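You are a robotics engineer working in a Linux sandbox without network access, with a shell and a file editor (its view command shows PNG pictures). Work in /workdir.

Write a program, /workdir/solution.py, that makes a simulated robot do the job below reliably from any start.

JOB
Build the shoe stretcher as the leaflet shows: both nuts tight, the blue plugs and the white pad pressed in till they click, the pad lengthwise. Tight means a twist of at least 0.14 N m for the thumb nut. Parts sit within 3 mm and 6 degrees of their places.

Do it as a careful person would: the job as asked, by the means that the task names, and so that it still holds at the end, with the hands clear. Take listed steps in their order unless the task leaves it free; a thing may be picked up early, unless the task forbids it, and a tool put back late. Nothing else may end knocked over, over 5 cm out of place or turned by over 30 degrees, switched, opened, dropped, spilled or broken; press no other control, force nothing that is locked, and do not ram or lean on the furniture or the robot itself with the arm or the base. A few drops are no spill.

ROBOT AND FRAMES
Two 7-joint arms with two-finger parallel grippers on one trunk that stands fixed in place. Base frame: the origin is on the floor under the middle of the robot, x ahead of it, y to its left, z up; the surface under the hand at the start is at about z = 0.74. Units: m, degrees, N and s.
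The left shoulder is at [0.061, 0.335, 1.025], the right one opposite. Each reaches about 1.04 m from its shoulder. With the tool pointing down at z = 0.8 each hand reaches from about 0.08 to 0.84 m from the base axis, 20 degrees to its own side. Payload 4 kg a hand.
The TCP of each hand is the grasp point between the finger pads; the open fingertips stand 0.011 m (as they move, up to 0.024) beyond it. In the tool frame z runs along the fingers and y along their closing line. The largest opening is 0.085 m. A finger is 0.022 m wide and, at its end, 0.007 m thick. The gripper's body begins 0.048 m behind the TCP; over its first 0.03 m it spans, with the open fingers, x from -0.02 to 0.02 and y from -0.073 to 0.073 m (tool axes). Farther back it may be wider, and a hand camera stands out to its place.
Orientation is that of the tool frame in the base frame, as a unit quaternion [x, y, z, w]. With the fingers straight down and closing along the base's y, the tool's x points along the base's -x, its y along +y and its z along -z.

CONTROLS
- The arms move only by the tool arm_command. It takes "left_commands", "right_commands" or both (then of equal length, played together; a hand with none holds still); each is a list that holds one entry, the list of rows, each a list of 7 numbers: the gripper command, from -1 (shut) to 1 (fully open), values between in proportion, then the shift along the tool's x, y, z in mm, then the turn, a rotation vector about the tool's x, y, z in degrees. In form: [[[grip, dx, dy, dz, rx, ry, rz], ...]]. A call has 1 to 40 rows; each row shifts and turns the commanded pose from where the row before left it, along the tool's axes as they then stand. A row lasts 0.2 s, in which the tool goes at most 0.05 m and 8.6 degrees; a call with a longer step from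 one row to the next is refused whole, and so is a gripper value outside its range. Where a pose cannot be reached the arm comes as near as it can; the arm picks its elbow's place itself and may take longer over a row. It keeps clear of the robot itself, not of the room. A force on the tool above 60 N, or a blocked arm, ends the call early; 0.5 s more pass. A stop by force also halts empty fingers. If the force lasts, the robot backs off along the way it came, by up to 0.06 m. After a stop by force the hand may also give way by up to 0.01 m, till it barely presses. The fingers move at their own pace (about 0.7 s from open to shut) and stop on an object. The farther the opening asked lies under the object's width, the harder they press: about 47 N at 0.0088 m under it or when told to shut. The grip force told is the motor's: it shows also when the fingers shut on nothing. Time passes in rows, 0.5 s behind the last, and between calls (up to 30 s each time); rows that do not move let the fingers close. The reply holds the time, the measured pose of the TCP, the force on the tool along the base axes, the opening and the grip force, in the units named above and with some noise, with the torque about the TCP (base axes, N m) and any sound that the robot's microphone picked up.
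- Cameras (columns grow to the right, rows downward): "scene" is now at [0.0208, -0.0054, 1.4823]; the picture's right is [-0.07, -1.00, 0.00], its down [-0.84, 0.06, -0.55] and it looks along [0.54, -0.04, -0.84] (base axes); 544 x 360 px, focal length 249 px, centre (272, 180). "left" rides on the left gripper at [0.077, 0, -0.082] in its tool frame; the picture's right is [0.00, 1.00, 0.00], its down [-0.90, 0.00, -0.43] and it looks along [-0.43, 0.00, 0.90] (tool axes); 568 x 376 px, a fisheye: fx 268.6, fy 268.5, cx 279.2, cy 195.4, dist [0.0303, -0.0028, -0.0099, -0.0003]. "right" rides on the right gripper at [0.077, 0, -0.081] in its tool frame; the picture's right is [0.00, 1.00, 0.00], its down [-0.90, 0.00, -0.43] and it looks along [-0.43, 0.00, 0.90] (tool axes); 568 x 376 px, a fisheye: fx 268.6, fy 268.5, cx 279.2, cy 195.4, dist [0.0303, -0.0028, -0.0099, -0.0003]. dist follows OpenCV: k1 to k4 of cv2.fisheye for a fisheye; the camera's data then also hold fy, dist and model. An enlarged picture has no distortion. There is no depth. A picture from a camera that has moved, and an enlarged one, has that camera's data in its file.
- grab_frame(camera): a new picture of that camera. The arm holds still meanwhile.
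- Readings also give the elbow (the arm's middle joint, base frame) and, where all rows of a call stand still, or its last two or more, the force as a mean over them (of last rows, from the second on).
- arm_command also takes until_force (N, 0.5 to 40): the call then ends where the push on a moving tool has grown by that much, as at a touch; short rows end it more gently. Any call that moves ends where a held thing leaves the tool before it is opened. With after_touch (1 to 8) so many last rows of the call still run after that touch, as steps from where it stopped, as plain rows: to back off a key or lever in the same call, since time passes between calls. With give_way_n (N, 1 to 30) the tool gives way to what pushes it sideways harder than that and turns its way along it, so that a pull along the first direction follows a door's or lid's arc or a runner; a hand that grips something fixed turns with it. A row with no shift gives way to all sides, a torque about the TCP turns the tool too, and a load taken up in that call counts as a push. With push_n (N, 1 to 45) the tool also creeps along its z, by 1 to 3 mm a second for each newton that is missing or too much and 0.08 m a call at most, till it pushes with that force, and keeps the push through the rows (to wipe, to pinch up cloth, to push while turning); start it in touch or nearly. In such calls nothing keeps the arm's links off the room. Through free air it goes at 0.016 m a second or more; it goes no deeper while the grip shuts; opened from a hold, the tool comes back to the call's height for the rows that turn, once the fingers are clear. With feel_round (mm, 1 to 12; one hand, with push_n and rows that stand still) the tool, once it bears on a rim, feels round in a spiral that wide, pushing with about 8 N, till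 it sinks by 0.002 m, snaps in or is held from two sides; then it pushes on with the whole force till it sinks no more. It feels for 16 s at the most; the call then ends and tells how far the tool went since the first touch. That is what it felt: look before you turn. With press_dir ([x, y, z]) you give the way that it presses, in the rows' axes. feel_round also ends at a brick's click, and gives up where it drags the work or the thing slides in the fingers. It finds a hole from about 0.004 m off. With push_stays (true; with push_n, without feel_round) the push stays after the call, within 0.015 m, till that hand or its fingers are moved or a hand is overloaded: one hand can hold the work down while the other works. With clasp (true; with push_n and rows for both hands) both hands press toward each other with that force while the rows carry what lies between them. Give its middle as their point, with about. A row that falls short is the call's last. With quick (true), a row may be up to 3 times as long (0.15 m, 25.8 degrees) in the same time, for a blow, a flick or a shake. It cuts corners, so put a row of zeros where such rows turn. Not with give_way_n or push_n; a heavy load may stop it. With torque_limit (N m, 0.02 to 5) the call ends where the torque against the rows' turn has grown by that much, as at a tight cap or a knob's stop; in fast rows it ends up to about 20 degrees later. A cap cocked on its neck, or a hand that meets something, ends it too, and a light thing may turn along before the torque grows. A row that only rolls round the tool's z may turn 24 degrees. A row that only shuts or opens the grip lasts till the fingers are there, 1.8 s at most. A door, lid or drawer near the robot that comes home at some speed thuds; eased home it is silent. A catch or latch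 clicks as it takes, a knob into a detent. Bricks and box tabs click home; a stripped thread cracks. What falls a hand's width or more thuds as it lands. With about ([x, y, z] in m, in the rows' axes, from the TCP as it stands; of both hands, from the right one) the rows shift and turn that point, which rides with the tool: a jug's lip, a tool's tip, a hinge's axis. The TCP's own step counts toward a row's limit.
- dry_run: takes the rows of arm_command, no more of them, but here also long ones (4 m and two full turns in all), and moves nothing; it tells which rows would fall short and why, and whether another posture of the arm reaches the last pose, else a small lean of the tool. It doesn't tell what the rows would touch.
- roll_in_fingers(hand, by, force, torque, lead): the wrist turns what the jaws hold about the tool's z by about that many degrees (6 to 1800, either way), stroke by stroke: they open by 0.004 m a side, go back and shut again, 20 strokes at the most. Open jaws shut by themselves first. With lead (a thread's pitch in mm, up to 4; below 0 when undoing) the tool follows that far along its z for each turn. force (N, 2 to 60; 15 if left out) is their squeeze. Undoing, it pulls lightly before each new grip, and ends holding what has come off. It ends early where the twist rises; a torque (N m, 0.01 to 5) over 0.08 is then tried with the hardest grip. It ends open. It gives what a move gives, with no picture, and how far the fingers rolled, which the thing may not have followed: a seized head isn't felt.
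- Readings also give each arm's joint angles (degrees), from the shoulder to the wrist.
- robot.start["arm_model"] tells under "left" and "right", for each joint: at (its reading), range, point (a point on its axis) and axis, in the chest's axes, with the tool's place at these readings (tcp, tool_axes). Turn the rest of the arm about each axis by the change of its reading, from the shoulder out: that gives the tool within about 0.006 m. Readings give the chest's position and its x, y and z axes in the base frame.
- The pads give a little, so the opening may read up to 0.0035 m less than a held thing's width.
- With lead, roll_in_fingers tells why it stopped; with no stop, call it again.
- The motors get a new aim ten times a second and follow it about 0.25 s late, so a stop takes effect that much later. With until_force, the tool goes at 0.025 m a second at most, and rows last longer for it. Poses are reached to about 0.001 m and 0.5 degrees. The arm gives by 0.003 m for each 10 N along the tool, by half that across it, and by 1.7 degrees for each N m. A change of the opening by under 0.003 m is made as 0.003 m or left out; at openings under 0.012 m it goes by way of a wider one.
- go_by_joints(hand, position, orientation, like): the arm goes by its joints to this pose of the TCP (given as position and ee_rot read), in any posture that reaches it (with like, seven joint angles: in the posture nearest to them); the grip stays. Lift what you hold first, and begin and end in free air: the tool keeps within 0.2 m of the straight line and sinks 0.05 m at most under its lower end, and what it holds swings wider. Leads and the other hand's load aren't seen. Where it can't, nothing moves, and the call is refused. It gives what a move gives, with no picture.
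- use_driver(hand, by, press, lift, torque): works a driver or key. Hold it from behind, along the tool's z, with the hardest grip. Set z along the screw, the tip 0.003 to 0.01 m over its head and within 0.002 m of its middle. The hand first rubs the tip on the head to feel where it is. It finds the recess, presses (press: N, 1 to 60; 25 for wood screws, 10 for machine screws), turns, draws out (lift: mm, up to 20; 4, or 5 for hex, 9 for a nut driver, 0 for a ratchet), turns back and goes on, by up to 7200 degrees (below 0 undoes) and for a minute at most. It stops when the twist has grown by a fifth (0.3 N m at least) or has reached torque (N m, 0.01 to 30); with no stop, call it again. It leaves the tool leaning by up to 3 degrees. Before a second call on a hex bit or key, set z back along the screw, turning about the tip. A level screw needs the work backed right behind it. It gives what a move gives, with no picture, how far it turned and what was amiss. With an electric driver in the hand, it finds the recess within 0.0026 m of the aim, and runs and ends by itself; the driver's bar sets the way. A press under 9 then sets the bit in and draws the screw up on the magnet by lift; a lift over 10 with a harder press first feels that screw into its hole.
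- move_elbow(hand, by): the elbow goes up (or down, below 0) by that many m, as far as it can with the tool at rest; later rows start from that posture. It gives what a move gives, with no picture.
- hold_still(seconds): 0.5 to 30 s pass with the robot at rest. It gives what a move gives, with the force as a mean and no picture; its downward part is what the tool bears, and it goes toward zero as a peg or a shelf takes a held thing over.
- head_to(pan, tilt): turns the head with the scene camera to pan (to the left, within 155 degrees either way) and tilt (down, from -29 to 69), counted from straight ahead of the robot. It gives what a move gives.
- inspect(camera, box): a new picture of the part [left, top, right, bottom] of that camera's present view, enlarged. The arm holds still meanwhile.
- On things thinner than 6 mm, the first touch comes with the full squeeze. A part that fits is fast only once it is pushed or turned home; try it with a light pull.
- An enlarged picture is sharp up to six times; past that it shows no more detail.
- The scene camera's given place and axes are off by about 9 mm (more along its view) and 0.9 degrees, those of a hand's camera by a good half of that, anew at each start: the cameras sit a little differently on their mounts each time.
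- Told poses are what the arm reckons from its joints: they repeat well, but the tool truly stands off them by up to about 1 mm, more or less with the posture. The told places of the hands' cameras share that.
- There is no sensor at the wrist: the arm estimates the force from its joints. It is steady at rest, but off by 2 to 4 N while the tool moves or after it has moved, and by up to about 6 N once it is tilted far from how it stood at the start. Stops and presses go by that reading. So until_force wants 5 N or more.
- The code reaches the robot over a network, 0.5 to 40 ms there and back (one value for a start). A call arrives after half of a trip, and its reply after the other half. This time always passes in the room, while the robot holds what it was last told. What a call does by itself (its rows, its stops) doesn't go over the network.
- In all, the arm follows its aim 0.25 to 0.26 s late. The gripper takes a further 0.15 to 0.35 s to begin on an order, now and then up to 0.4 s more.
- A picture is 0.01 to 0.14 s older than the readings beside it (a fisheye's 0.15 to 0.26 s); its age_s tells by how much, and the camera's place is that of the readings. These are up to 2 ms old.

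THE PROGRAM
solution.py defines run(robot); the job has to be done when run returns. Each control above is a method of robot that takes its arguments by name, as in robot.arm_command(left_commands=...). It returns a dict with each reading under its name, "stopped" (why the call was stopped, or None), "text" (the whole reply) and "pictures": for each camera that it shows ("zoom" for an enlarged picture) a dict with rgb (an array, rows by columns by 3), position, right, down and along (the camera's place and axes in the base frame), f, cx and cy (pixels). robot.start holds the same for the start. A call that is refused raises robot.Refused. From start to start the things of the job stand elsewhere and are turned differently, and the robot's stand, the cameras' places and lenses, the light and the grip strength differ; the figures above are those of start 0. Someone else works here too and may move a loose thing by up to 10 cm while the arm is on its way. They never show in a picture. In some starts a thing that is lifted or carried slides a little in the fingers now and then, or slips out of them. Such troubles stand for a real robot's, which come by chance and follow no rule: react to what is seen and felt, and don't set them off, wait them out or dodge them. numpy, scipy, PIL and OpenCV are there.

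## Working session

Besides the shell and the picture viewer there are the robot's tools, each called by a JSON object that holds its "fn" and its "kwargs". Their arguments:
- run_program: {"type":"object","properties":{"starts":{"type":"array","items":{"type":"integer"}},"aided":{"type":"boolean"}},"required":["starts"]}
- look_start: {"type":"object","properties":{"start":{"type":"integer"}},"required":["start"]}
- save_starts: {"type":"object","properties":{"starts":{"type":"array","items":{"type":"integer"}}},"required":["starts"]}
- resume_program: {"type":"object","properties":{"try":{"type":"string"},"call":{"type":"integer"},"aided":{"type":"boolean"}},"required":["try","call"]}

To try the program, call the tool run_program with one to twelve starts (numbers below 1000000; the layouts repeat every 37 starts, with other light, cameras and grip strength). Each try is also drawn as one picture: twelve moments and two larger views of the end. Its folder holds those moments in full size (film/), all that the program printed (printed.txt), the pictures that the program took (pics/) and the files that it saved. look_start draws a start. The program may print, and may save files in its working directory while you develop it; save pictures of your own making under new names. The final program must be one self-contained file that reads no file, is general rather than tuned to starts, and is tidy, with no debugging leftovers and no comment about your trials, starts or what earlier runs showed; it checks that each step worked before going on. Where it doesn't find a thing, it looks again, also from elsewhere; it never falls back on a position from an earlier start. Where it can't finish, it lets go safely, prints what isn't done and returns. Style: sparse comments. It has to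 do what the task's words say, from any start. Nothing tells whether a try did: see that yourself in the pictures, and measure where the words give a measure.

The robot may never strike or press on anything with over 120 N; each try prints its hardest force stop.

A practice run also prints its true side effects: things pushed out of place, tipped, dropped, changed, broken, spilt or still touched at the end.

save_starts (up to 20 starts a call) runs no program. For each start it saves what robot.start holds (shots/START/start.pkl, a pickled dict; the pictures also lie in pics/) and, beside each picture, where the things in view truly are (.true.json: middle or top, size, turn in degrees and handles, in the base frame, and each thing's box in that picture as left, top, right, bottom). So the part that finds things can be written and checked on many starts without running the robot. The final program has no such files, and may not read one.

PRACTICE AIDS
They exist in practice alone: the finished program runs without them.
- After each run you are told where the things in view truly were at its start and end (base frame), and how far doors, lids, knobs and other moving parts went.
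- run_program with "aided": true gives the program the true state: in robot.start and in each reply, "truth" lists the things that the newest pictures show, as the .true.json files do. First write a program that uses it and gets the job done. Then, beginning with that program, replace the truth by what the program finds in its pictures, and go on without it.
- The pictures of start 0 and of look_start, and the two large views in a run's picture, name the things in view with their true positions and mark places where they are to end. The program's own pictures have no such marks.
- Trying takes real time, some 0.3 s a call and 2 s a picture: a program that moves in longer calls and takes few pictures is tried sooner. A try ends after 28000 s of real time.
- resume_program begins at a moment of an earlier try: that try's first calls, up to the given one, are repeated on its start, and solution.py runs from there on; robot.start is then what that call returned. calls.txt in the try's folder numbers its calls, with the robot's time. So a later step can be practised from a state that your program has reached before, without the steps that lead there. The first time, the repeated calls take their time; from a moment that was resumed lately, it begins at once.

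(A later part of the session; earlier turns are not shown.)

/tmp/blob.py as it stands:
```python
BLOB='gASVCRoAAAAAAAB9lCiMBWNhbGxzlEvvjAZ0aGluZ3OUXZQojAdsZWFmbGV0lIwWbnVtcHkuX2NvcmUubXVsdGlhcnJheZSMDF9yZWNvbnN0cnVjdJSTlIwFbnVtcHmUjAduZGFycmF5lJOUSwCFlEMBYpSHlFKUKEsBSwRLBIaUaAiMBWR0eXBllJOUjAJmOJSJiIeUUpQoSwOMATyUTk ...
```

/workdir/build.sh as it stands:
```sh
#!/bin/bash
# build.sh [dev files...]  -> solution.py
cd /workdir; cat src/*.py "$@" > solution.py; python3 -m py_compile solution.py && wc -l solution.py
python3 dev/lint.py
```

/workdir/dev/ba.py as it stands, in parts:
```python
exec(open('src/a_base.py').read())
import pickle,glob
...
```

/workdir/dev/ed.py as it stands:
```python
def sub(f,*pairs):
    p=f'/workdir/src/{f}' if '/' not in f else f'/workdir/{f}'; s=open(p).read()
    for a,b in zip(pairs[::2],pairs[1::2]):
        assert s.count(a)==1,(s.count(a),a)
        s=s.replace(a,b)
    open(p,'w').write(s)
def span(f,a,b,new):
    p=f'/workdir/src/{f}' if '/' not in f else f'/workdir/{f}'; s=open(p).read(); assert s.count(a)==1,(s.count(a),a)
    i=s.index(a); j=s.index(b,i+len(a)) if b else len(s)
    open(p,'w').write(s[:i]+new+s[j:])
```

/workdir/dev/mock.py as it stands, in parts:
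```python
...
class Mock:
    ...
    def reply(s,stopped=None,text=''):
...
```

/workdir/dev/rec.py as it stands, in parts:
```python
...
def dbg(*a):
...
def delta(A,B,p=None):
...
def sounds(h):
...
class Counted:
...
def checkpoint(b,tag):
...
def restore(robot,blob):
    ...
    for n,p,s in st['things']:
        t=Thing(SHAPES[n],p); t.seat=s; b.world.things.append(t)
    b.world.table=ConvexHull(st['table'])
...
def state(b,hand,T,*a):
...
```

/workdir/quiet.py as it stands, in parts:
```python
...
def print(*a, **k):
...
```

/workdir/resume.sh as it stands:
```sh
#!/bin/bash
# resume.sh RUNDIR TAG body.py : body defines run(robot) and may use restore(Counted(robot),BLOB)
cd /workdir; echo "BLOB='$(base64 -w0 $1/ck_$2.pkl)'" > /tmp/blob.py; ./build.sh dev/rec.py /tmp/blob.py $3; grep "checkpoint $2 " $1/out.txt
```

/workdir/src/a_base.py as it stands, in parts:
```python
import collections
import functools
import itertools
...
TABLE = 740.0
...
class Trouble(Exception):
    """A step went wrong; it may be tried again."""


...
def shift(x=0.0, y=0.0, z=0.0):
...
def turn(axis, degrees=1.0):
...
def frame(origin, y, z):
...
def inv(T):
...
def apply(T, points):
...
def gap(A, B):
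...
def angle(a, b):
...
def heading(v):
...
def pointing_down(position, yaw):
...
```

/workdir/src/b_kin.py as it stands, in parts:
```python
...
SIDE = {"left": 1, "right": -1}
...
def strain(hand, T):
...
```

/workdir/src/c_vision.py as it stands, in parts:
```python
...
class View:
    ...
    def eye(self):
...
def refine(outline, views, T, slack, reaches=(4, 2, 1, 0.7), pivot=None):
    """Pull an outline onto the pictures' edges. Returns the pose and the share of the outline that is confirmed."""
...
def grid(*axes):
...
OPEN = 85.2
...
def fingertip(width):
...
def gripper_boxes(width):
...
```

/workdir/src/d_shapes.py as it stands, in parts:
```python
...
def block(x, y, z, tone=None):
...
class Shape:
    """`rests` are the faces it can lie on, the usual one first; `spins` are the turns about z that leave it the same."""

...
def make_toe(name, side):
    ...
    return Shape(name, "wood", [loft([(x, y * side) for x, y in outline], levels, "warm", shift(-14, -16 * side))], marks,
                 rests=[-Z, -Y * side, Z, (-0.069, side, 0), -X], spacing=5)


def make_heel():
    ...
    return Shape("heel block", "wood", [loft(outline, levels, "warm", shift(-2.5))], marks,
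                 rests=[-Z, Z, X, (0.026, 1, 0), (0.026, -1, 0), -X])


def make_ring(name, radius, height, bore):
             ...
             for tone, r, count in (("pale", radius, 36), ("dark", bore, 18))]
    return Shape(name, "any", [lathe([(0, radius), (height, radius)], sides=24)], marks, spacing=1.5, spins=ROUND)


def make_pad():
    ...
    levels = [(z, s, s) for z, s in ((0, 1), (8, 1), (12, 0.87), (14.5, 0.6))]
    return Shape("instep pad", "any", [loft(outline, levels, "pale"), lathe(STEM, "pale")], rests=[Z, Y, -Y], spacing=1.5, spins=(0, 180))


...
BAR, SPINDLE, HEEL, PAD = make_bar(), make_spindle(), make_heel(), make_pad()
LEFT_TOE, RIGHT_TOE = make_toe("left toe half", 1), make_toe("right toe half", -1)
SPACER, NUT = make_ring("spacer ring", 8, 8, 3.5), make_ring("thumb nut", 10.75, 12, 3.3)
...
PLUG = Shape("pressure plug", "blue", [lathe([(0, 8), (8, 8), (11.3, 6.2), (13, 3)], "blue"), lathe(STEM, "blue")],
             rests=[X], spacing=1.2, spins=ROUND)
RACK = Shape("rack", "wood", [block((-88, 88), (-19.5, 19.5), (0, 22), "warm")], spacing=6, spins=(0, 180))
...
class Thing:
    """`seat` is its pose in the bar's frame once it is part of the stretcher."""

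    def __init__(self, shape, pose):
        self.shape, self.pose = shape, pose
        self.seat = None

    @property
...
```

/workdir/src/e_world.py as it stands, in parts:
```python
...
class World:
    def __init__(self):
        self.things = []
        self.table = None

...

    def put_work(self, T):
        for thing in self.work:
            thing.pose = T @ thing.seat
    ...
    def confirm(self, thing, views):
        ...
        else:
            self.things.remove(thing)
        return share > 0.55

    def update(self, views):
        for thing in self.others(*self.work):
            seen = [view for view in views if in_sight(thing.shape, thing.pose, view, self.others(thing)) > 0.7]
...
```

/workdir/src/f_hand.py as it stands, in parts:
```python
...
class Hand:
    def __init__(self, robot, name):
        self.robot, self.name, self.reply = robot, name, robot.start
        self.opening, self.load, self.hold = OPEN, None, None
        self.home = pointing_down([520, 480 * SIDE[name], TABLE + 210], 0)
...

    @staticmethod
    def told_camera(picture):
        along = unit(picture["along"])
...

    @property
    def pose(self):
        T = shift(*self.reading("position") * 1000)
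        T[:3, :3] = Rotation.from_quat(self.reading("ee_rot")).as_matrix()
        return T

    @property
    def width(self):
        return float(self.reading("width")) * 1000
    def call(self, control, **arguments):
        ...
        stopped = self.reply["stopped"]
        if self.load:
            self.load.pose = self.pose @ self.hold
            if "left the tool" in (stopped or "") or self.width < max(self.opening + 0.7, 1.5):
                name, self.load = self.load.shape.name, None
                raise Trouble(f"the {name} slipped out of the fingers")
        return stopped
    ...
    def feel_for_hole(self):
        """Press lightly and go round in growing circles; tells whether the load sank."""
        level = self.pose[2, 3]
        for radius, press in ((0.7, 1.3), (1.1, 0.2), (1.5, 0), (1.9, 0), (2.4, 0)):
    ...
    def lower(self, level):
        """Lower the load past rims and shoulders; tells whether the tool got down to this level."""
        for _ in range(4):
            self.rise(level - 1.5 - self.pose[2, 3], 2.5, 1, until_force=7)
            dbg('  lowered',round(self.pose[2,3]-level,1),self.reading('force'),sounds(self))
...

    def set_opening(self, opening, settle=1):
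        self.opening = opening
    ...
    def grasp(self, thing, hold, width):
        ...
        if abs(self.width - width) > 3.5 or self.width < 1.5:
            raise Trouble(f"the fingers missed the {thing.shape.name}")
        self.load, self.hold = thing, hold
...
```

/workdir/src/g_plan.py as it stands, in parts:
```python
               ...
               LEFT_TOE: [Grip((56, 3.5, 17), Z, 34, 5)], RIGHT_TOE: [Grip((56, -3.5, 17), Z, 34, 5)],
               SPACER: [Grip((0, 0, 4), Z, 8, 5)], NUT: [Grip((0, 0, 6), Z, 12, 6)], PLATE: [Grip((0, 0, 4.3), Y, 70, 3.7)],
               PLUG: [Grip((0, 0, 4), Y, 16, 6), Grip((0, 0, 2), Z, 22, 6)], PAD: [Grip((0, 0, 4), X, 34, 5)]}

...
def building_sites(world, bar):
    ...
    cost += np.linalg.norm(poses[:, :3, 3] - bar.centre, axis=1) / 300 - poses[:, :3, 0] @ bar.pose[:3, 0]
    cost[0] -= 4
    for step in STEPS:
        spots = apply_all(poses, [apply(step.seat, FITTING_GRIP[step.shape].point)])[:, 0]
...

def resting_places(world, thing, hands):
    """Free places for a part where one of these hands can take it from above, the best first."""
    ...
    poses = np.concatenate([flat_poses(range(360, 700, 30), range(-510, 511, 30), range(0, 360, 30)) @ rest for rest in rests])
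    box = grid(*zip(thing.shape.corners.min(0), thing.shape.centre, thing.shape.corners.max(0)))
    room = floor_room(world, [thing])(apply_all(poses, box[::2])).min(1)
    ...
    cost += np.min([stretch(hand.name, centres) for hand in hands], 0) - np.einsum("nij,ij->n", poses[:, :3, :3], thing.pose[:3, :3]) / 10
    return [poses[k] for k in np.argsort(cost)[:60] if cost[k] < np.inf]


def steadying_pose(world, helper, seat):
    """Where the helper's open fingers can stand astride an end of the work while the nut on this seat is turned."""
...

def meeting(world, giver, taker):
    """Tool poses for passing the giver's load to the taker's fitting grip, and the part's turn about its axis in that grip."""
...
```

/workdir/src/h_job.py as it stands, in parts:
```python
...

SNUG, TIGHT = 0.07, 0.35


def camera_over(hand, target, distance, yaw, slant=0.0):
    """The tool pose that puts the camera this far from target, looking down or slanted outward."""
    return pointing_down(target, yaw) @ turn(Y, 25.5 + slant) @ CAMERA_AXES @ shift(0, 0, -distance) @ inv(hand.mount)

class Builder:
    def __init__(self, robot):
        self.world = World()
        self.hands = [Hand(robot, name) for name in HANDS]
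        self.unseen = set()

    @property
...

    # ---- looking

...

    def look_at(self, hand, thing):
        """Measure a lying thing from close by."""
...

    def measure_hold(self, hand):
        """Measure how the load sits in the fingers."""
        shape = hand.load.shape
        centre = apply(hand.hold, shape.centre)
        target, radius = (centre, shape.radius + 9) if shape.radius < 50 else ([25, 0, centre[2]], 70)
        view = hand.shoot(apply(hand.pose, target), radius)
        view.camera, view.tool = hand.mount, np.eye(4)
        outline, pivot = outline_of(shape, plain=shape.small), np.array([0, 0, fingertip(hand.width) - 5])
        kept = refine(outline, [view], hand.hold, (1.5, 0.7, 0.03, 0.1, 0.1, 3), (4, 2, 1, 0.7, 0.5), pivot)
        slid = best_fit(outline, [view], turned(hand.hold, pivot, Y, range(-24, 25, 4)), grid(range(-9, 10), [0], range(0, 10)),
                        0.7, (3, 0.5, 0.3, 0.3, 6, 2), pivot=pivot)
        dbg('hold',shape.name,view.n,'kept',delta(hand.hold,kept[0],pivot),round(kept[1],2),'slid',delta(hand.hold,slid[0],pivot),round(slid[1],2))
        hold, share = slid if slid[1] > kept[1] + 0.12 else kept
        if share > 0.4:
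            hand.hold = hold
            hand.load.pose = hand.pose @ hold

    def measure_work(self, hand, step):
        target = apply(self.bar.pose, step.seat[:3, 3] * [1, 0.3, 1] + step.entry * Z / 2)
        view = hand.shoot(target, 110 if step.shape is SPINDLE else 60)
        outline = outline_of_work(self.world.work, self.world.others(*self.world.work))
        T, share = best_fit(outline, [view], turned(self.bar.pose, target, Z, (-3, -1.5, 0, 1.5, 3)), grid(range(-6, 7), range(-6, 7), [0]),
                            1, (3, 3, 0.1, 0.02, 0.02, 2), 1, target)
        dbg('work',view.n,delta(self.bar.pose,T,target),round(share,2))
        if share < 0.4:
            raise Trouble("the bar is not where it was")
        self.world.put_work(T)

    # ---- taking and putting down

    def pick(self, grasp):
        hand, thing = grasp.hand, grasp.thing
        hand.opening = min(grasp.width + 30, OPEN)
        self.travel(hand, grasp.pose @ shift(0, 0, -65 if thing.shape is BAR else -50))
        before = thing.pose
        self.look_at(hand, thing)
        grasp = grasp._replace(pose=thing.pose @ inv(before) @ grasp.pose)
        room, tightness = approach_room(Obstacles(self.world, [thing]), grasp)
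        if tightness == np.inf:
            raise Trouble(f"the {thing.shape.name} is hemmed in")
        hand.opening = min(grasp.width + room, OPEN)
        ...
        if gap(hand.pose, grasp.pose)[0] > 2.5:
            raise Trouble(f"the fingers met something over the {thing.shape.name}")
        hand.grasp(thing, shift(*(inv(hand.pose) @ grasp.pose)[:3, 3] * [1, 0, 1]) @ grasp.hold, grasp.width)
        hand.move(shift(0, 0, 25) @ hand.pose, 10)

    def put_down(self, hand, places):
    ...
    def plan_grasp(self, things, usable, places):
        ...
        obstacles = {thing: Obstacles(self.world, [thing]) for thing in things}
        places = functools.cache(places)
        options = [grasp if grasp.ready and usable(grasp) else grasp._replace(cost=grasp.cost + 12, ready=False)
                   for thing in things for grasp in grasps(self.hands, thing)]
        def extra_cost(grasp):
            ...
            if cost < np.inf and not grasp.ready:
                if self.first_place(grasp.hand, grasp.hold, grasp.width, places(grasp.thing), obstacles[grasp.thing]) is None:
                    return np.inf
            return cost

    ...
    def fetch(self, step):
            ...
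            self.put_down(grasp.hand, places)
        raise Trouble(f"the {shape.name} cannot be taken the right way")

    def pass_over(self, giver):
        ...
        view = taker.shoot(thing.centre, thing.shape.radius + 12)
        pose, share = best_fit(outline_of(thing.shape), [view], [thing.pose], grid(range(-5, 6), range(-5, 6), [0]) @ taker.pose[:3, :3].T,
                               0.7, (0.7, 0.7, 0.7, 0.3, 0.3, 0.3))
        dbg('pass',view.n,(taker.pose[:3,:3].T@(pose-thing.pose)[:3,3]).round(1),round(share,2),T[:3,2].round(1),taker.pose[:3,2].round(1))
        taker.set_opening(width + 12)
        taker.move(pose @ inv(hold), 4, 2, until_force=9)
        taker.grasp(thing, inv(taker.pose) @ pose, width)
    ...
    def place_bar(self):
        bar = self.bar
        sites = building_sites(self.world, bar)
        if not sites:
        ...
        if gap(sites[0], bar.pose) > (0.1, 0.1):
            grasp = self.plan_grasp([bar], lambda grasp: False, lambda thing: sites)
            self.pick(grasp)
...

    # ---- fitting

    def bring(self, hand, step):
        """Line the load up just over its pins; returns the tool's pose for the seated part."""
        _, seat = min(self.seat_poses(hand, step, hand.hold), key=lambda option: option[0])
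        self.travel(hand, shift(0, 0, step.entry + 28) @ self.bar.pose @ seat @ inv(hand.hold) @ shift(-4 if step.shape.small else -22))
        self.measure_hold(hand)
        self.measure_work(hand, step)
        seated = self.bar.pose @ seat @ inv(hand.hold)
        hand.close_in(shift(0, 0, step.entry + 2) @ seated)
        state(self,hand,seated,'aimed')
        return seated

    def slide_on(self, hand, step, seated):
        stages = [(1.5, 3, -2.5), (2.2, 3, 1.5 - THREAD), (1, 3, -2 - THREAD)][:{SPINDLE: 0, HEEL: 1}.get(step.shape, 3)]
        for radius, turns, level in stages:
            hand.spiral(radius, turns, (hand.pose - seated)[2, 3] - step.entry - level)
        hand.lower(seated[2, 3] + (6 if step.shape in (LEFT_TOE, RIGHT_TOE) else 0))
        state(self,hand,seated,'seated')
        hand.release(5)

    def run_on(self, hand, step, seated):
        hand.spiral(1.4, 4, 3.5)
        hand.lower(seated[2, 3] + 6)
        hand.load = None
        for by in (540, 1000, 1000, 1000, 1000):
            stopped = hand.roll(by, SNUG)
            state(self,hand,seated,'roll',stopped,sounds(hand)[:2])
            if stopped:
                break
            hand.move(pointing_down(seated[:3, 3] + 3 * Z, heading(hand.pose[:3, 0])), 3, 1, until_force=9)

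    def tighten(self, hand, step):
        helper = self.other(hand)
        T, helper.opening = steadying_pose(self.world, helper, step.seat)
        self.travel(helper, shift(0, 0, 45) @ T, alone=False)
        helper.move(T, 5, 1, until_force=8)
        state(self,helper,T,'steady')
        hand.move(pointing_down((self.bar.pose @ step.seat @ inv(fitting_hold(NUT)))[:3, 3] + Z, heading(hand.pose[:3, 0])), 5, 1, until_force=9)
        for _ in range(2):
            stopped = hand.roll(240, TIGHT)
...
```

```bash
cd /workdir && cp -r src /tmp/src_ctx3 && cat > /tmp/e.py <<'E'
exec(open('/workdir/dev/ed.py').read())
sub('a_base.py','''    """A step went wrong; it may be tried again."""
''','''    """A step went wrong and may be tried again; `lost` is a thing that has to be looked for first."""

    def __init__(self, text, lost=None):
        super().__init__(text)
        self.lost = lost
''')
sub('d_shapes.py','rests=[-Z, -Y * side, Z, (-0.069, side, 0), -X]','rests=[-Z, -X, -Y * side, (-0.069, side, 0), Z]',
 'rests=[-Z, Z, X, (0.026, 1, 0), (0.026, -1, 0), -X]','rests=[-Z, X, -X, (0.026, 1, 0), (0.026, -1, 0), Z]',
 'sides=24)], marks, spacing=1.5','sides=24)], marks, [-Z, X], spacing=1.5',
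 'lathe(STEM, "pale")], rests=[Z, Y, -Y], spacing=1.5, spins=(0, 180))','lathe(STEM, "pale")],\n                 rests=[Z, Y, (0, 9, -8.1)], spacing=1.5, spins=(0, 180))',
 'rests=[X], spacing=1.2','rests=[X, (9, 0, -6.6), Z], spacing=1.2',
 '"""`rests` are the faces it can lie on, the usual one first;','"""`rests` are the faces it can lie on, from the usual to the most awkward;',
 '''once it is part of the stretcher."""''','''once it is part of the stretcher; it is `fast` once snapped in or screwed down."""''',
 '        self.seat = None\n','        self.seat, self.fast = None, False\n')
sub('e_world.py','''        self.things = []
''','''        self.things, self.last_seen = [], []
''','''    def put_work(self, T):
''','''    def on_seat(self, seat):
        return next((thing for thing in self.things if thing.seat is seat), None)

    def forget(self, thing):
        self.last_seen.append(np.append(thing.centre[:2], TABLE))
        if thing in self.things and thing.seat is None:
            self.things.remove(thing)

    def put_work(self, T):
''','''            self.things.remove(thing)
        return share > 0.55

    def update(self, views):
''','''            self.forget(thing)
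        return share > 0.55

    def find_work(self, views):
        """Find the stretcher again after it may have been moved."""
        bar, spread = self.all(BAR)[0], range(-120, 121, 4)
        T, share = best_fit(outline_of_work(self.work, self.others(*self.work)), views, turned(bar.pose, bar.centre, Z, range(-45, 46, 3)),
                            grid(spread, spread, [0]), 3, LYING)
        dbg('find_work',views[0].n,delta(bar.pose,T),round(share,2))
        if share > 0.45:
            self.put_work(T)
        return share > 0.45

    def update(self, views):
        if self.work and (seen := [view for view in views if in_sight(BAR, self.all(BAR)[0].pose, view) > 0.6]):
            self.find_work(seen)
''')
sub('f_hand.py','self.opening, self.load, self.hold = OPEN, None, None','self.opening, self.load, self.hold, self.snapped = OPEN, None, None, False',
'''        if self.load:
            self.load.pose''','''        self.snapped |= any(line.startswith("heard") and "snap" in line for line in self.reply["text"].splitlines())
        [dbg('   >>',self.name,control,s) for s in sounds(self) if 'heard' in s or 'left the' in s]
        if self.load:
            self.load.pose''',
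'''                name, self.load = self.load.shape.name, None
                raise Trouble(f"the {name} slipped out of the fingers")''','''                lost, self.load = self.load, None
                raise Trouble(f"the {lost.shape.name} slipped out of the fingers", lost)''',
'''    @property
    def width(self):''','''    @property
    def level(self):
        return self.pose[2, 3]

    @property
    def width(self):''',
'''    def set_opening(''','''    def press(self, *forces):
        """Push with each force in turn till something snaps; tells whether it did."""
        for force in forces:
            if not self.snapped:
                self.follow([], 7, push_n=force)
                dbg('  press',force,round(self.level,1),self.reading('force'),sounds(self))
        return self.snapped

    def set_opening(''',
'''missed the {thing.shape.name}")''','''missed the {thing.shape.name}", thing)''')
s=open('/workdir/src/f_hand.py').read(); i=s.index('def width'); s=s[:i]+s[i:].replace('self.pose[2, 3]','self.level'); s=s.replace("        [dbg('   >>',self.name,control,s) for s in sounds(self) if 'heard' in s or 'left the' in s]","        heard(self,control)"); open('/workdir/src/f_hand.py','w').write(s)
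sub('g_plan.py','''               SPACER: [Grip((0, 0, 4), Z, 8, 5)], NUT: [Grip((0, 0, 6), Z, 12, 6)], PLATE: [Grip((0, 0, 4.3), Y, 70, 3.7)],
               PLUG: [Grip((0, 0, 4), Y, 16, 6), Grip((0, 0, 2), Z, 22, 6)], PAD: [Grip((0, 0, 4), X, 34, 5)]}''',
'''               PLATE: [Grip((0, 0, 4.3), Y, 70, 3.7)], PLUG: [Grip((0, 0, 4), Y, 16, 6), Grip((0, 0, 2), Z, 22, 6)],
               PAD: [Grip((0, 0, 4), X, 34, 5)]}''',
'''    cost[0] -= 4
''','''    cost += 12 * poses[:, 0, 0] ** 2
    cost[0] -= 4
''')
span('g_plan.py','def resting_places','    box = grid(','''def next_rest(thing, hold):
    """The most usual way of lying that a turn about the closing line gives a part so held: its rank and its spin."""
    shape = thing.shape
    options = [(rank, angle(up, thing.pose[2, :3]), spin) for rank, rest in enumerate(shape.rests) for spin in shape.spins
               for up in [(rest @ turn(Z, spin))[2, :3]] if abs(up @ hold[1, :3]) < 0.35 and (rank or shape is not SPINDLE)]
    rank, _, spin = min(options, key=lambda option: (option[1] > 100, option), default=(-1, 0, 0))
    return rank, spin


def resting_places(world, thing, hands, rank, spin):
    """Free places for a part where one of these hands can take it from above, the best first."""
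    poses = flat_poses(range(360, 700, 30), range(-510, 511, 30), range(0, 360, 30)) @ thing.shape.rests[rank] @ turn(Z, spin)
''')
sub('g_plan.py','np.argsort(cost)[:60]','np.argsort(cost)[:100]')
span('g_plan.py','def steadying_pose','def meeting','''def steadying_pose(world, helpers, seat):
    """Which hand can stand astride an end of the work while the nut on this seat is turned, its pose and its opening."""
    bar, options = world.all(BAR)[0].pose, []
    for helper, (point, outward, opening), lean in itertools.product(helpers, STEADYING_PLACES, (20, 28, 36)):
        T = bar @ frame(point, -Y * outward, apply(turn(Y, lean * outward), -Z)) @ shift(0, 0, 4 - fingertip(opening))
        crossing = -(T[1, 3] - (bar @ seat)[1, 3]) * SIDE[helper.name]
        cost = max(strain(helper.name, T), strain(helper.name, shift(0, 0, 70) @ T)) + crossing / 30 + abs(lean - 28) / 8
        if crossing < 30:
            options.append((cost + 6 * helpers.index(helper), helper, T, opening))
    obstacles = Obstacles(world, world.work)
    best = cheapest(options, lambda option: 0 if obstacles.clearance(*option[2:]) > 4 else np.inf)
    if not best:
        raise Trouble("the stretcher cannot be steadied")
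    return best[1:]


''')

sub('h_job.py','''SNUG, TIGHT = 0.07, 0.35
''','''SNUG, TIGHT = 0.07, 0.35
TRIES = 8

# Shifts of the aim, in the tool's frame, with which a part is offered to its pins.
OFFERS = ((0, 0), (1.3, 0), (-1.3, 0), (2.6, 0), (-2.6, 0), (0, 1.3), (0, -1.3))
''','''        self.world = World()
''','''        self.robot, self.world = robot, World()
''','        self.unseen = set()\n','        self.searches = 0\n')
span('h_job.py','    # ---- looking','    def look_at(','''    def withdraw(self):
        """Get both hands clear of whatever they touch, keeping their loads."""
        for hand in sorted(self.hands, key=lambda hand: bool(hand.load)):
            if gap(hand.pose, hand.home)[0] > 40 and hand.level < TABLE + 200:
                if hand.load:
                    hand.rise(np.clip(TABLE + 110 - hand.level, 0, 70), 5, 1)
                else:
                    hand.release(5)
                    hand.move(hand.pose @ shift(0, 0, -55), 10, 1)

    # ---- looking

    def survey(self, aside=0 * X):
        """Wide pictures of the whole table."""
        views = []
        for hand in self.hands:
            home = shift(0, 0, 130) @ hand.home
            raised = shift(0, 0, max(home[2, 3] - hand.level, 0)) @ hand.pose
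            hand.opening = OPEN
            hand.follow(between(hand.pose, raised, 40, 8) + hand.arc(raised, home))
        for hand in self.hands:
            for x, y, slant in ((730, 450, 0), (730, 150, 0), (450, 150, -15), (450, 450, -15)):
                target = aside + [x, y * SIDE[hand.name], TABLE]
                hand.follow(hand.arc(hand.pose, camera_over(hand, target, 450, 0, slant), 45), 3)
                if hand.mount is hand.told_mount:
                    hand.find_mount()
                views.append(hand.shoot(target, 292))
            for view in views[-4:]:
                view.camera = view.tool @ hand.mount
        return views

    def look_around(self, target, aside):
        """A wide picture of a place."""
        obstacles = Obstacles(self.world)
        options = [(strain(hand.name, T) + abs(slant) / 5 + gap(hand.pose, T)[0] / 100, hand, T)
                   for hand, yaw, slant in itertools.product(self.hands, (0, 30, -30), (-30, -15, 0, 15, 30, 45))
                   for T in [camera_over(hand, target + aside, 380, yaw, slant)]]
        best = cheapest(options, lambda option: 0 if obstacles.clearance(option[2], OPEN) > 20 else np.inf)
        if not best:
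            raise Trouble("no hand can look there")
        _, hand, T = best
        hand.opening = OPEN
        self.travel(hand, T)
        return hand.shoot(target, 220)

    def search(self):
        """Look where things were last seen, each time from elsewhere, and all over the table if a part is still missing."""
        self.searches += 1
        aside = apply(turn(Z, 70 * self.searches), X)
        places, self.world.last_seen = self.world.last_seen, []
        for k, place in enumerate(places):
            if all(np.linalg.norm(place - other) > 80 for other in places[:k]):
                self.world.update([self.look_around(place, aside * far) for far in (70, -70)])
        if set(self.world.missing()) - set(FIXTURES):
            for hand in self.hands:
                self.park(hand)
            self.world.update(self.survey(aside * [25, 60, 0]))
        self.world.last_seen = []
        dbg('searched; missing',[s.name for s in self.world.missing()])

''')
span('h_job.py','    def measure_hold(','    # ---- taking','''    def measure_hold(self, hand):
        """Measure how the load sits in the fingers; returns by how much it has tilted."""
        shape, before = hand.load.shape, hand.hold
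        centre = apply(before, shape.centre)
        target, radius = (centre, shape.radius + 9) if shape.radius < 50 else ([25, 0, centre[2]], 70)
        view = hand.shoot(apply(hand.pose, target), radius)
        view.camera, view.tool = hand.mount, np.eye(4)
        outline, pivot = outline_of(shape, plain=shape.small), np.array([0, 0, fingertip(hand.width) - 5])
        kept = refine(outline, [view], before, (1.5, 0.7, 0.03, 0.1, 0.1, 3), (4, 2, 1, 0.7, 0.5), pivot)
        slid = best_fit(outline, [view], turned(before, pivot, Y, range(-24, 25, 4)), grid(range(-9, 10), [0], range(0, 10)),
                        0.7, (3, 0.5, 0.3, 0.3, 6, 2), pivot=pivot)
        dbg('hold',shape.name,view.n,'kept',delta(hand.hold,kept[0],pivot),round(kept[1],2),'slid',delta(hand.hold,slid[0],pivot),round(slid[1],2))
        hold, share = slid if slid[1] > kept[1] + 0.18 else kept
        if share > 0.4:
            hand.hold = hold
            hand.load.pose = hand.pose @ hold
        return angle(before[:3, 2], hand.hold[:3, 2])

    def measure_work(self, hand, step):
        """Measure the stretcher around a seat. The toe halves have play, so for a socket only its own half counts."""
        target = apply(self.bar.pose, step.seat[:3, 3] * [1, 0.3, 1] + step.entry * Z / 2)
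        view = hand.shoot(target, 130 if step.shape is SPINDLE else 60)
        parts = [part for part in self.world.work if (part.seat is not step.seat or part.fast)
                 and (step.shape not in PASSING_GRIPS or part.seat[1, 3] * step.seat[1, 3] > 0)]
        offsets = grid(range(-100, 101), range(-6, 7), [0]) @ self.bar.pose[:3, :3].T
        T, share = best_fit(outline_of_work(parts, self.world.others(*parts)), [view], turned(self.bar.pose, target, Z, (-3, -1.5, 0, 1.5, 3)),
                            offsets, 1, (3, 3, 0.1, 0.02, 0.02, 2), 2, target)
        dbg('work',view.n,delta(self.bar.pose,T,target),round(share,2))
        if share > 0.45:
            self.world.put_work(T)
        elif not self.world.find_work([hand.shoot(target, 400)]):
            raise Trouble("the bar is not where it was", self.bar)
        return view

    def measure_height(self, hand, step):
        """How far above its seat the part of this step sits."""
        thing = self.world.on_seat(step.seat)
        view = self.measure_work(hand, step)
        outline = outline_of(step.shape, self.world.others(thing), step.shape.small or step.shape is SPINDLE)
        T, share = best_fit(outline, [view], [shift(0, 0, z) @ thing.pose for z in np.arange(0, step.entry + 2, 2)], np.zeros((1, 3)),
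                            1, (0.3, 0.3, 2, 0.3, 0.3, 1.5), 4)
        dbg('height',view.n,delta(thing.pose,T),round(share,2))
        if share > 0.5:
            return (T - thing.pose)[2, 3]
        if thing.fast:
            return 0.0
        thing.seat = None
        raise Trouble(f"the {step.shape.name} is not in its place", thing)

''')
sub('h_job.py','''is hemmed in")''','''is hemmed in", thing)''','''met something over the {thing.shape.name}")''','''met something over the {thing.shape.name}", thing)''',
'        hand.move(shift(0, 0, 25) @ hand.pose, 10)\n','        hand.rise(60 if self.world.work and np.linalg.norm((thing.centre - self.bar.centre)[:2]) < 140 else 25, 10)\n',
'''        places = functools.cache(places)
''','''        places = functools.cache(places)
''','''                if self.first_place(grasp.hand, grasp.hold, grasp.width, places(grasp.thing), obstacles[grasp.thing]) is None:
                    return np.inf
            return cost''','''                rank, spin = next_rest(grasp.thing, grasp.hold)
                place = self.first_place(grasp.hand, grasp.hold, grasp.width, places(grasp.thing, rank, spin), obstacles[grasp.thing])
                return np.inf if place is None else cost + 15 * rank
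            return cost''')
span('h_job.py','        for _ in range(4):\n            grasp = self.plan_grasp','        raise Trouble(f"the {shape.name} cannot be taken','''        if not self.world.loose(shape):
            raise Trouble(f"the {shape.name} was not found")
        for _ in range(5):
            grasp = self.plan_grasp(self.world.loose(shape), lambda grasp: grasp.hand in takers,
                                    lambda thing, *rest: resting_places(self.world, thing, takers, *rest))
            self.pick(grasp)
            if grasp.ready:
                return self.pass_over(grasp.hand) if shape in PASSING_GRIPS else grasp.hand
            self.put_aside(grasp.hand, takers)
''')
sub('h_job.py','''    @staticmethod
    def first_place''','''    def put_aside(self, hand, takers):
        self.put_down(hand, resting_places(self.world, hand.load, takers, *next_rest(hand.load, hand.hold)))

    @staticmethod
    def first_place''','lambda thing: sites)','lambda *_: sites)',
'''        pose, share = best_fit(outline_of(thing.shape), [view], [thing.pose], grid(range(-5, 6), range(-5, 6), [0]) @ taker.pose[:3, :3].T,
                               0.7, (0.7, 0.7, 0.7, 0.3, 0.3, 0.3))
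''','''        fingers = Thing(Shape("fingers", None, [block(*box.T) for box in gripper_boxes(giver.width)[:6]]), giver.pose)
        pose, share = best_fit(outline_of(thing.shape, [fingers], True), [view], [thing.pose],
                               grid(range(-5, 6), range(-5, 6), [0]) @ taker.pose[:3, :3].T, 0.7, (0.7, 0.7, 0.7, 0.3, 0.3, 0.3))
''','''        taker.set_opening(width + 12)
''','''        if share < 0.5:
            raise Trouble(f"the {thing.shape.name} has turned in the fingers")
        taker.set_opening(width + 12)
''')
span('h_job.py','    # ---- fitting',None,'''    # ---- fitting

    def hover(self, hands, step, hold, height, back=0):
        """Bring the best placed of these hands over a seat; returns it and the seat, turned as suits that hand."""
        options = [(cost + gap(hand.pose, self.bar.pose @ seat)[0] / 50, hand, seat)
                   for hand in hands for cost, seat in self.seat_poses(hand, step, hold)]
        if not options:
            raise Trouble(f"the place for the {step.shape.name} is out of reach")
        _, hand, seat = min(options, key=lambda option: option[0])
        self.travel(hand, shift(0, 0, height) @ self.bar.pose @ seat @ inv(hold) @ shift(-back))
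        return hand, seat

    def aim(self, hand, step):
        """Bring the load over its pins and measure both; returns the tool's pose for the seated part."""
        for _ in range(3):
            _, seat = self.hover([hand], step, hand.hold, step.entry + 28, 4 if step.shape.small else 22)
            expected = self.bar.pose @ seat
            self.measure_hold(hand)
            self.measure_work(hand, step)
            if np.less(gap(expected, self.bar.pose @ seat), (10, 6)).all():
                break
        return self.bar.pose @ seat @ inv(hand.hold)

    def sinks_to(self, hand, level, slack):
        """Lower the load gently; tells whether it went along. A toe half that catches tilts in the fingers unfelt."""
        hand.rise(level - hand.level, 1.5, 1, until_force=7)
        dbg('  sinks',round(hand.level-level,1),hand.reading('force'))
        return hand.level < level + slack and (hand.load.shape not in TOES or self.measure_hold(hand) < 4.5)

    def enter(self, hand, step):
        """Start the load on its pins or in its socket; returns the tool's pose for the seated part."""
        seated = self.aim(hand, step)
        for offer in OFFERS:
            T = seated @ shift(*offer)
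            hand.close_in(shift(0, 0, step.entry + 2) @ T)
            state(self,hand,T,'aimed',offer)
            hand.snapped = False
            hand.spiral(1.4, 3, 4.5)
            state(self,hand,T,'spiral')
            level = hand.level
            if step.shape in PASSING_GRIPS:
                if hand.press(16) or hand.level < level - 1:
                    return T
            elif self.sinks_to(hand, T[2, 3] + step.entry - 8, 5.3):
                return T
            hand.rise(T[2, 3] + step.entry + 10 - hand.level, 5, 1)
            if step.shape in TOES:
                seated = self.aim(hand, step)
        raise Trouble(f"the {step.shape.name} does not go on")

    def slide_down(self, hand, step, seated):
        top = seated[2, 3] + step.entry
        if step.shape not in (SPINDLE, HEEL):
            # The studs have a shoulder below their thread, which only a well centred part passes.
            hand.spiral(2.2, 3, hand.level - top + THREAD - 1.5)
            hand.spiral(1, 3, hand.level - top + THREAD + 2)
        if step.shape in TOES:
            down = self.sinks_to(hand, top - THREAD - 8, 4) and hand.lower(seated[2, 3] + 6)
        else:
            down = hand.lower(seated[2, 3])
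        state(self,hand,seated,'seated')
        if not down and hand.level > seated[2, 3] + (12 if step.shape in TOES else 3.5):
            raise Trouble(f"the {step.shape.name} sticks on its pins")
        hand.release(5)

    def run_down(self, hand, nut):
        """Turn the nut between the fingers till it is snug."""
        low = (self.bar.pose @ nut.seat @ inv(fitting_hold(NUT)))[:3, 3] + 3 * Z
        for by in (540, 1000, 1000, 1000, 1000):
            stopped = hand.roll(by, SNUG)
            dbg('roll',round(hand.level-low[2]+3,1),stopped,sounds(hand)[:2])
            if stopped:
                nut.fast = "twist" in stopped
                break
            hand.move(pointing_down(low, heading(hand.pose[:3, 0])), 3, 1, until_force=9)

    def tighten(self, hand, step):
        """Tighten a snug nut while the other hand keeps the stretcher from turning."""
        hold = fitting_hold(NUT)
        helpers = [self.other(turner) for turner in (hand, self.other(hand)) if any(self.seat_poses(turner, step, hold))]
        helper = steadying_pose(self.world, helpers, step.seat)[0]
        if helper is hand:
            hand = self.visit([self.other(helper)], step)
            self.measure_work(hand, step)
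        _, T, helper.opening = steadying_pose(self.world, [helper], step.seat)
        self.travel(helper, shift(0, 0, 45) @ T, alone=False)
        before = self.bar.pose
        self.measure_work(hand, step)
        if gap(before @ step.seat, self.bar.pose @ step.seat)[0] > 5:
            raise Trouble("the bar is not where it was", self.bar)
        helper.move(T, 5, 1, until_force=8)
        state(self,helper,T,'steady')
        if gap(helper.pose, T)[0] > 8:
            raise Trouble("the fingers did not get astride the stretcher", self.bar)
        self.reach(hand, step, 1)
        for _ in range(5):
            stopped = hand.roll(240, TIGHT) or ""
            dbg('tight',stopped,sounds(hand)[:2])
            if "twist" in stopped and abs(hand.reply["fingers rolled"]) < 20:
                break
        else:
            raise Trouble("the thumb nut does not get tight", self.bar)
        hand.rise(50)
        helper.rise(45)

    def visit(self, hands, step):
        for hand in hands:
            hand.opening = FITTING_GRIP[step.shape].width + 9
        return self.hover(hands, step, fitting_hold(step.shape), 50)[0]

    def reach(self, hand, step, height):
        """Come down on a fitted part, to this height above where it is gripped."""
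        T = pointing_down((self.bar.pose @ step.seat @ inv(fitting_hold(step.shape)))[:3, 3] + height * Z, heading(hand.pose[:3, 0]))
        hand.move(shift(0, 0, 20) @ T, 15, 1)
        hand.move(T, 4, 1, until_force=9)

    def mount(self, step):
        hand = self.fetch(step)
        thing = hand.load
        seated = self.enter(hand, step)
        if step.shape in PASSING_GRIPS:
            thing.fast = hand.press(23, 30)
            hand.release(5)
        elif step.shape is not NUT:
            self.slide_down(hand, step, seated)
        hand.load, thing.seat = None, step.seat
        self.world.put_work(self.bar.pose)
        if step.shape is NUT:
            self.run_down(hand, thing)
        hand.rise(50, settle=2)
        return hand

    def fit(self, step):
        hand = self.visit(self.hands, step) if self.world.on_seat(step.seat) else self.mount(step)
        thing, name = self.world.on_seat(step.seat), step.shape.name
        height = self.measure_height(hand, step)
        if step.shape is NUT:
            if height > 3 or not thing.fast:
                self.reach(hand, step, height + 1)
                self.run_down(hand, thing)
                hand.rise(50, settle=2)
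                if self.measure_height(hand, step) > 3 or not thing.fast:
                    raise Trouble(f"the {name} does not run down")
            self.tighten(hand, step)
        elif step.shape in PASSING_GRIPS:
            if not thing.fast and not hand.snapped:
                hand.set_opening(0, 2)
                self.reach(hand, step, height + 14)
                thing.fast = hand.press(20, 32, 45)
                hand.rise(40)
                hand.set_opening(40, 3)
                if self.measure_height(hand, step) > 2.5 and not thing.fast:
                    raise Trouble(f"the {name} does not click in")
        elif height > 3.5:
            thing.pose, thing.seat = shift(0, 0, height) @ thing.pose, None
            raise Trouble(f"the {name} hangs on its pins")

    # ---- the whole

    def insist(self, action, *arguments):
        """Do a step; after trouble, empty the hands, look again and try anew."""
        for attempt in range(1, TRIES + 1):
            try:
                if attempt > 1:
                    self.empty_hands()
                    self.search()
                return action(*arguments)
            except (Trouble, self.robot.Refused) as trouble:
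                dbg('!! TROUBLE',attempt,trouble,_CALLS[0])
                if getattr(trouble, "lost", None):
                    self.world.forget(trouble.lost)
                if attempt == TRIES:
                    raise

    def empty_hands(self):
        self.withdraw()
        for hand in self.hands:
            if hand.load:
                self.put_aside(hand, self.hands)

    def find_parts(self):
        if not self.world.table:
            views = self.survey()
            self.world.find_table(views)
            self.world.find_leaflet(views)
            self.world.discover(views)
            dbg('survey; missing',[s.name for s in self.world.missing()],[h.mount is h.told_mount for h in self.hands])
            self.search()

    def stand_clear(self):
        for _ in range(3):
            with contextlib.suppress(Trouble, self.robot.Refused):
                self.empty_hands()
                for hand in self.hands:
                    self.park(hand)
                return


def run(robot):
    builder = Builder(Counted(robot))
    done = 0
    try:
        builder.insist(builder.find_parts)
        checkpoint(builder,'survey')
        builder.insist(builder.place_bar)
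        for step in STEPS:
            checkpoint(builder,done)
            builder.insist(builder.fit, step)
            done += 1
        print("The shoe stretcher is built.")
    except (Trouble, robot.Refused) as trouble:
        print(f"Gave up: {trouble}. Not fitted: {', '.join(step.shape.name for step in STEPS[done:])}.")
    builder.stand_clear()
''')
sub('d_shapes.py','LEFT_TOE, RIGHT_TOE = make_toe','TOES = LEFT_TOE, RIGHT_TOE = make_toe')
sub('a_base.py','import functools','import contextlib\nimport functools')
sub('h_job.py','''        bar = self.bar
        sites =''','''        if not self.world.all(BAR):
            raise Trouble("the bar was not found")
        bar = self.bar
        sites =''')
E
python3 /tmp/e.py; cat >> dev/rec.py <<'E'
def heard(h,control):
    for s in sounds(h):
        if 'heard' in s or 'left the' in s: dbg('   >>',h.name,control,s,h.pose[:3,3].round(),h.reply.get('clock'))
E
cat > dev/from.py <<'E'
def run(robot):
    b=restore(Counted(robot),BLOB)
    if not b.world.work: b.insist(b.place_bar)
    for k in range(len(b.world.work)-1,globals().get('UPTO',13)):
        checkpoint(b,k); b.insist(b.fit,STEPS[k])
    b.stand_clear()
E
./resume.sh runs/029_start0 9 dev/from.py; grep -h "fingers rolled" runs/029_start0/out.txt | head -3
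```

```text
1789 solution.py
== checkpoint 9 call 239 194s
tight the twist at the wrist rose to the torque asked for ['fingers rolled: 51.0', 'strokes: 2']
tight the twist at the wrist rose to the torque asked for ['fingers rolled: 2.0', 'strokes: 2']
```

```bash
cd /workdir && cat > /tmp/e.py <<'E'
exec(open('/workdir/dev/ed.py').read())
sub('h_job.py','''            thing.fast = hand.press(23, 30)
            hand.release(5)
''','''            hand.press(23, 30)
            hand.release(5)
            thing.fast = hand.snapped
''','''            if not thing.fast and not hand.snapped:
                hand.set_opening(0, 2)
''','''            if not thing.fast:
                hand.snapped = False
                hand.set_opening(0, 2)
''')
sub('dev/rec.py',"t.seat=s; b.world","t.seat=s if s is None else next((q.seat for q in STEPS if np.allclose(q.seat,s)),s); b.world")
E
python3 /tmp/e.py; ./resume.sh runs/029_start0 9 dev/from.py
```

```text
1791 solution.py
== checkpoint 9 call 239 194s
```

{"fn": "resume_program", "kwargs": {"try": "029_start0", "call": 239}}

```text
start 0: the program crashed; ended at 921 s after 1 calls; force stops 0; side effects: none; picture: runs/031_start0/film.png
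truly, at the start (base frame, m): stretcher bar middle [0.427, 0.01, 0.771], turned -33.0 degrees; stretcher spindle middle [0.616, 0.0, 0.76], turned -90.0 degrees; left toe half middle [0.661, -0.275, 0.757], turned -86.0 degrees; right toe half middle [0.499, -0.352, 0.757], turned -93.0 degrees; heel block middle [0.822, 0.349, 0.763], turned 174.0 degrees; link plate middle [0.769, 0.158, 0.742], turned 4.0 degrees; spacer ring middle [0.72, 0.289, 0.744], turned -63.0 degrees; spacer ring middle [0.406, 0.332, 0.744], turned -111.0 degrees; thumb nut middle [0.402, 0.406, 0.746], turned 115.0 degrees; thumb nut middle [0.56, 0.142, 0.746], turned 176.0 degrees; pressure plug middle [0.777, -0.454, 0.748], turned -48.0 degrees; pressure plug middle [0.572, -0.223, 0.748], turned -42.0 degrees; pressure plug middle [0.565, -0.364, 0.748], turned -120.0 degrees; instep pad middle [0.761, -0.145, 0.752], turned -87.0 degrees
truly, at the end (base frame, m): stretcher bar middle [0.43, 0.077, 0.771], turned -79.0 degrees; stretcher spindle middle [0.427, 0.091, 0.755], turned -78.0 degrees; left toe half middle [0.484, -0.045, 0.761], turned -78.0 degrees; right toe half middle [0.428, -0.057, 0.761], turned -79.0 degrees; heel block middle [0.414, 0.153, 0.767], turned -79.0 degrees; link plate middle [0.443, 0.013, 0.788], turned -78.0 degrees; spacer ring middle [0.466, 0.018, 0.782], turned -172.0 degrees; spacer ring middle [0.42, 0.009, 0.782], turned 113.0 degrees; thumb nut middle [0.419, 0.009, 0.797], turned -66.0 degrees; thumb nut middle [0.466, 0.018, 0.797], turned 72.0 degrees; pressure plug middle [0.572, -0.223, 0.748], turned -42.0 degrees; instep pad middle [0.761, -0.145, 0.752], turned -87.0 degrees
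Traceback (most recent call last):
  File "solution.py", line 1790, in run
    checkpoint(b,k); b.insist(b.fit,STEPS[k])
                     ~~~~~~~~^^^^^^^^^^^^^^^^
  File "solution.py", line 1677, in insist
    return action(*arguments)
  File "solution.py", line 1643, in fit
    hand = self.visit(self.hands, step) if self.world.on_seat(step.seat) else self.mount(step)
                                                                              ~~~~~~~~~~^^^^^^
  File "solution.py", line 1626, in mount
    hand = self.fetch(step)
  File "solution.py", line 1461, in fetch
    self.pick(grasp)
    ~~~~~~~~~^^^^^^^
  File "solution.py", line 1383, in pick
    self.travel(hand, grasp.pose @ shift(0, 0, -65 if thing.shape is BAR else -50))
    ~~~~~~~~~~~^^^^^^^^^^^^^^^^^^^^^^^^^^^^^^^^^^^^^^^^^^^^^^^^^^^^^^^^^^^^^^^^^^^^
  File "solution.py", line 1252, in travel
    self.park(self.other(hand))
    ~~~~~~~~~^^^^^^^^^^^^^^^^^^
  File "solution.py", line 1261, in park
    self.travel(hand, hand.home, alone=False)
    ~~~~~~~~~~~^^^^^^^^^^^^^^^^^^^^^^^^^^^^^^
  File "solution.py", line 1253, in travel
    if not (self.go(hand, goal) or self.go(hand, goal)) or hand.reading("joint angles")[1] < 0:
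            ~~~~~~~^^^^^^^^^^^^
  File "solution.py", line 1245, in go
    if hand.follow(route(hand, goal, Obstacles(self.world, [hand.load], [hand_cloud(other.pose, other.width)])), 3):
       ~~~~~~~~~~~^^^^^^^^^^^^^^^^^^^^^^^^^^^^^^^^^^^^^^^^^^^^^^^^^^^^^^^^^^^^^^^^^^^^^^^^^^^^^^^^^^^^^^^^^^^^^^^^^
  File "solution.py", line 838, in follow
    if stopped := self.call("arm_command", **{f"{self.name}_commands": [rows[first:first + 40]]}, **options):
                  ~~~~~~~~~^^^^^^^^^^^^^^^^^^^^^^^^^^^^^^^^^^^^^^^^^^^^^^^^^^^^^^^^^^^^^^^^^^^^^^^^^^^^^^^^^
  File "solution.py", line 823, in call
    self.snapped |= any(line.startswith("heard") and "snap" in line for line in self.reply["text"].splitlines())
    ^^^^^^^^^^^^
AttributeError: 'Hand' object has no attribute 'snapped'
```

```bash
cd /workdir && echo "Hand.snapped=False" >> dev/rec.py; ./resume.sh runs/029_start0 9 dev/from.py
```

```text
1792 solution.py
== checkpoint 9 call 239 194s
```

{"fn": "resume_program", "kwargs": {"try": "029_start0", "call": 239}}

```text
start 0: the program ran to its end; ended at 1289 s after 151 calls; force stops 0; side effects: none; picture: runs/032_start0/film.png
truly, at the start (base frame, m): stretcher bar middle [0.427, 0.01, 0.771], turned -33.0 degrees; stretcher spindle middle [0.616, 0.0, 0.76], turned -90.0 degrees; left toe half middle [0.661, -0.275, 0.757], turned -86.0 degrees; right toe half middle [0.499, -0.352, 0.757], turned -93.0 degrees; heel block middle [0.822, 0.349, 0.763], turned 174.0 degrees; link plate middle [0.769, 0.158, 0.742], turned 4.0 degrees; spacer ring middle [0.72, 0.289, 0.744], turned -63.0 degrees; spacer ring middle [0.406, 0.332, 0.744], turned -111.0 degrees; thumb nut middle [0.402, 0.406, 0.746], turned 115.0 degrees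; thumb nut middle [0.56, 0.142, 0.746], turned 176.0 degrees; pressure plug middle [0.777, -0.454, 0.748], turned -48.0 degrees; pressure plug middle [0.572, -0.223, 0.748], turned -42.0 degrees; pressure plug middle [0.565, -0.364, 0.748], turned -120.0 degrees; instep pad middle [0.761, -0.145, 0.752], turned -87.0 degrees
truly, at the end (base frame, m): stretcher bar middle [0.427, 0.073, 0.771], turned -76.0 degrees; stretcher spindle middle [0.424, 0.086, 0.755], turned -77.0 degrees; left toe half middle [0.485, -0.048, 0.761], turned -76.0 degrees; right toe half middle [0.43, -0.061, 0.761], turned -77.0 degrees; heel block middle [0.408, 0.149, 0.767], turned -76.0 degrees; link plate middle [0.443, 0.009, 0.788], turned -76.0 degrees; spacer ring middle [0.465, 0.015, 0.782], turned -170.0 degrees; spacer ring middle [0.419, 0.004, 0.782], turned 115.0 degrees; thumb nut middle [0.419, 0.004, 0.797], turned -64.0 degrees; thumb nut middle [0.465, 0.015, 0.797], turned 74.0 degrees; pressure plug middle [0.446, -0.1, 0.78], turned 109.0 degrees; pressure plug middle [0.488, -0.047, 0.781], turned 139.0 degrees; pressure plug middle [0.49, -0.086, 0.78], turned 120.0 degrees; instep pad middle [0.43, -0.059, 0.781], turned 101.0 degrees
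```

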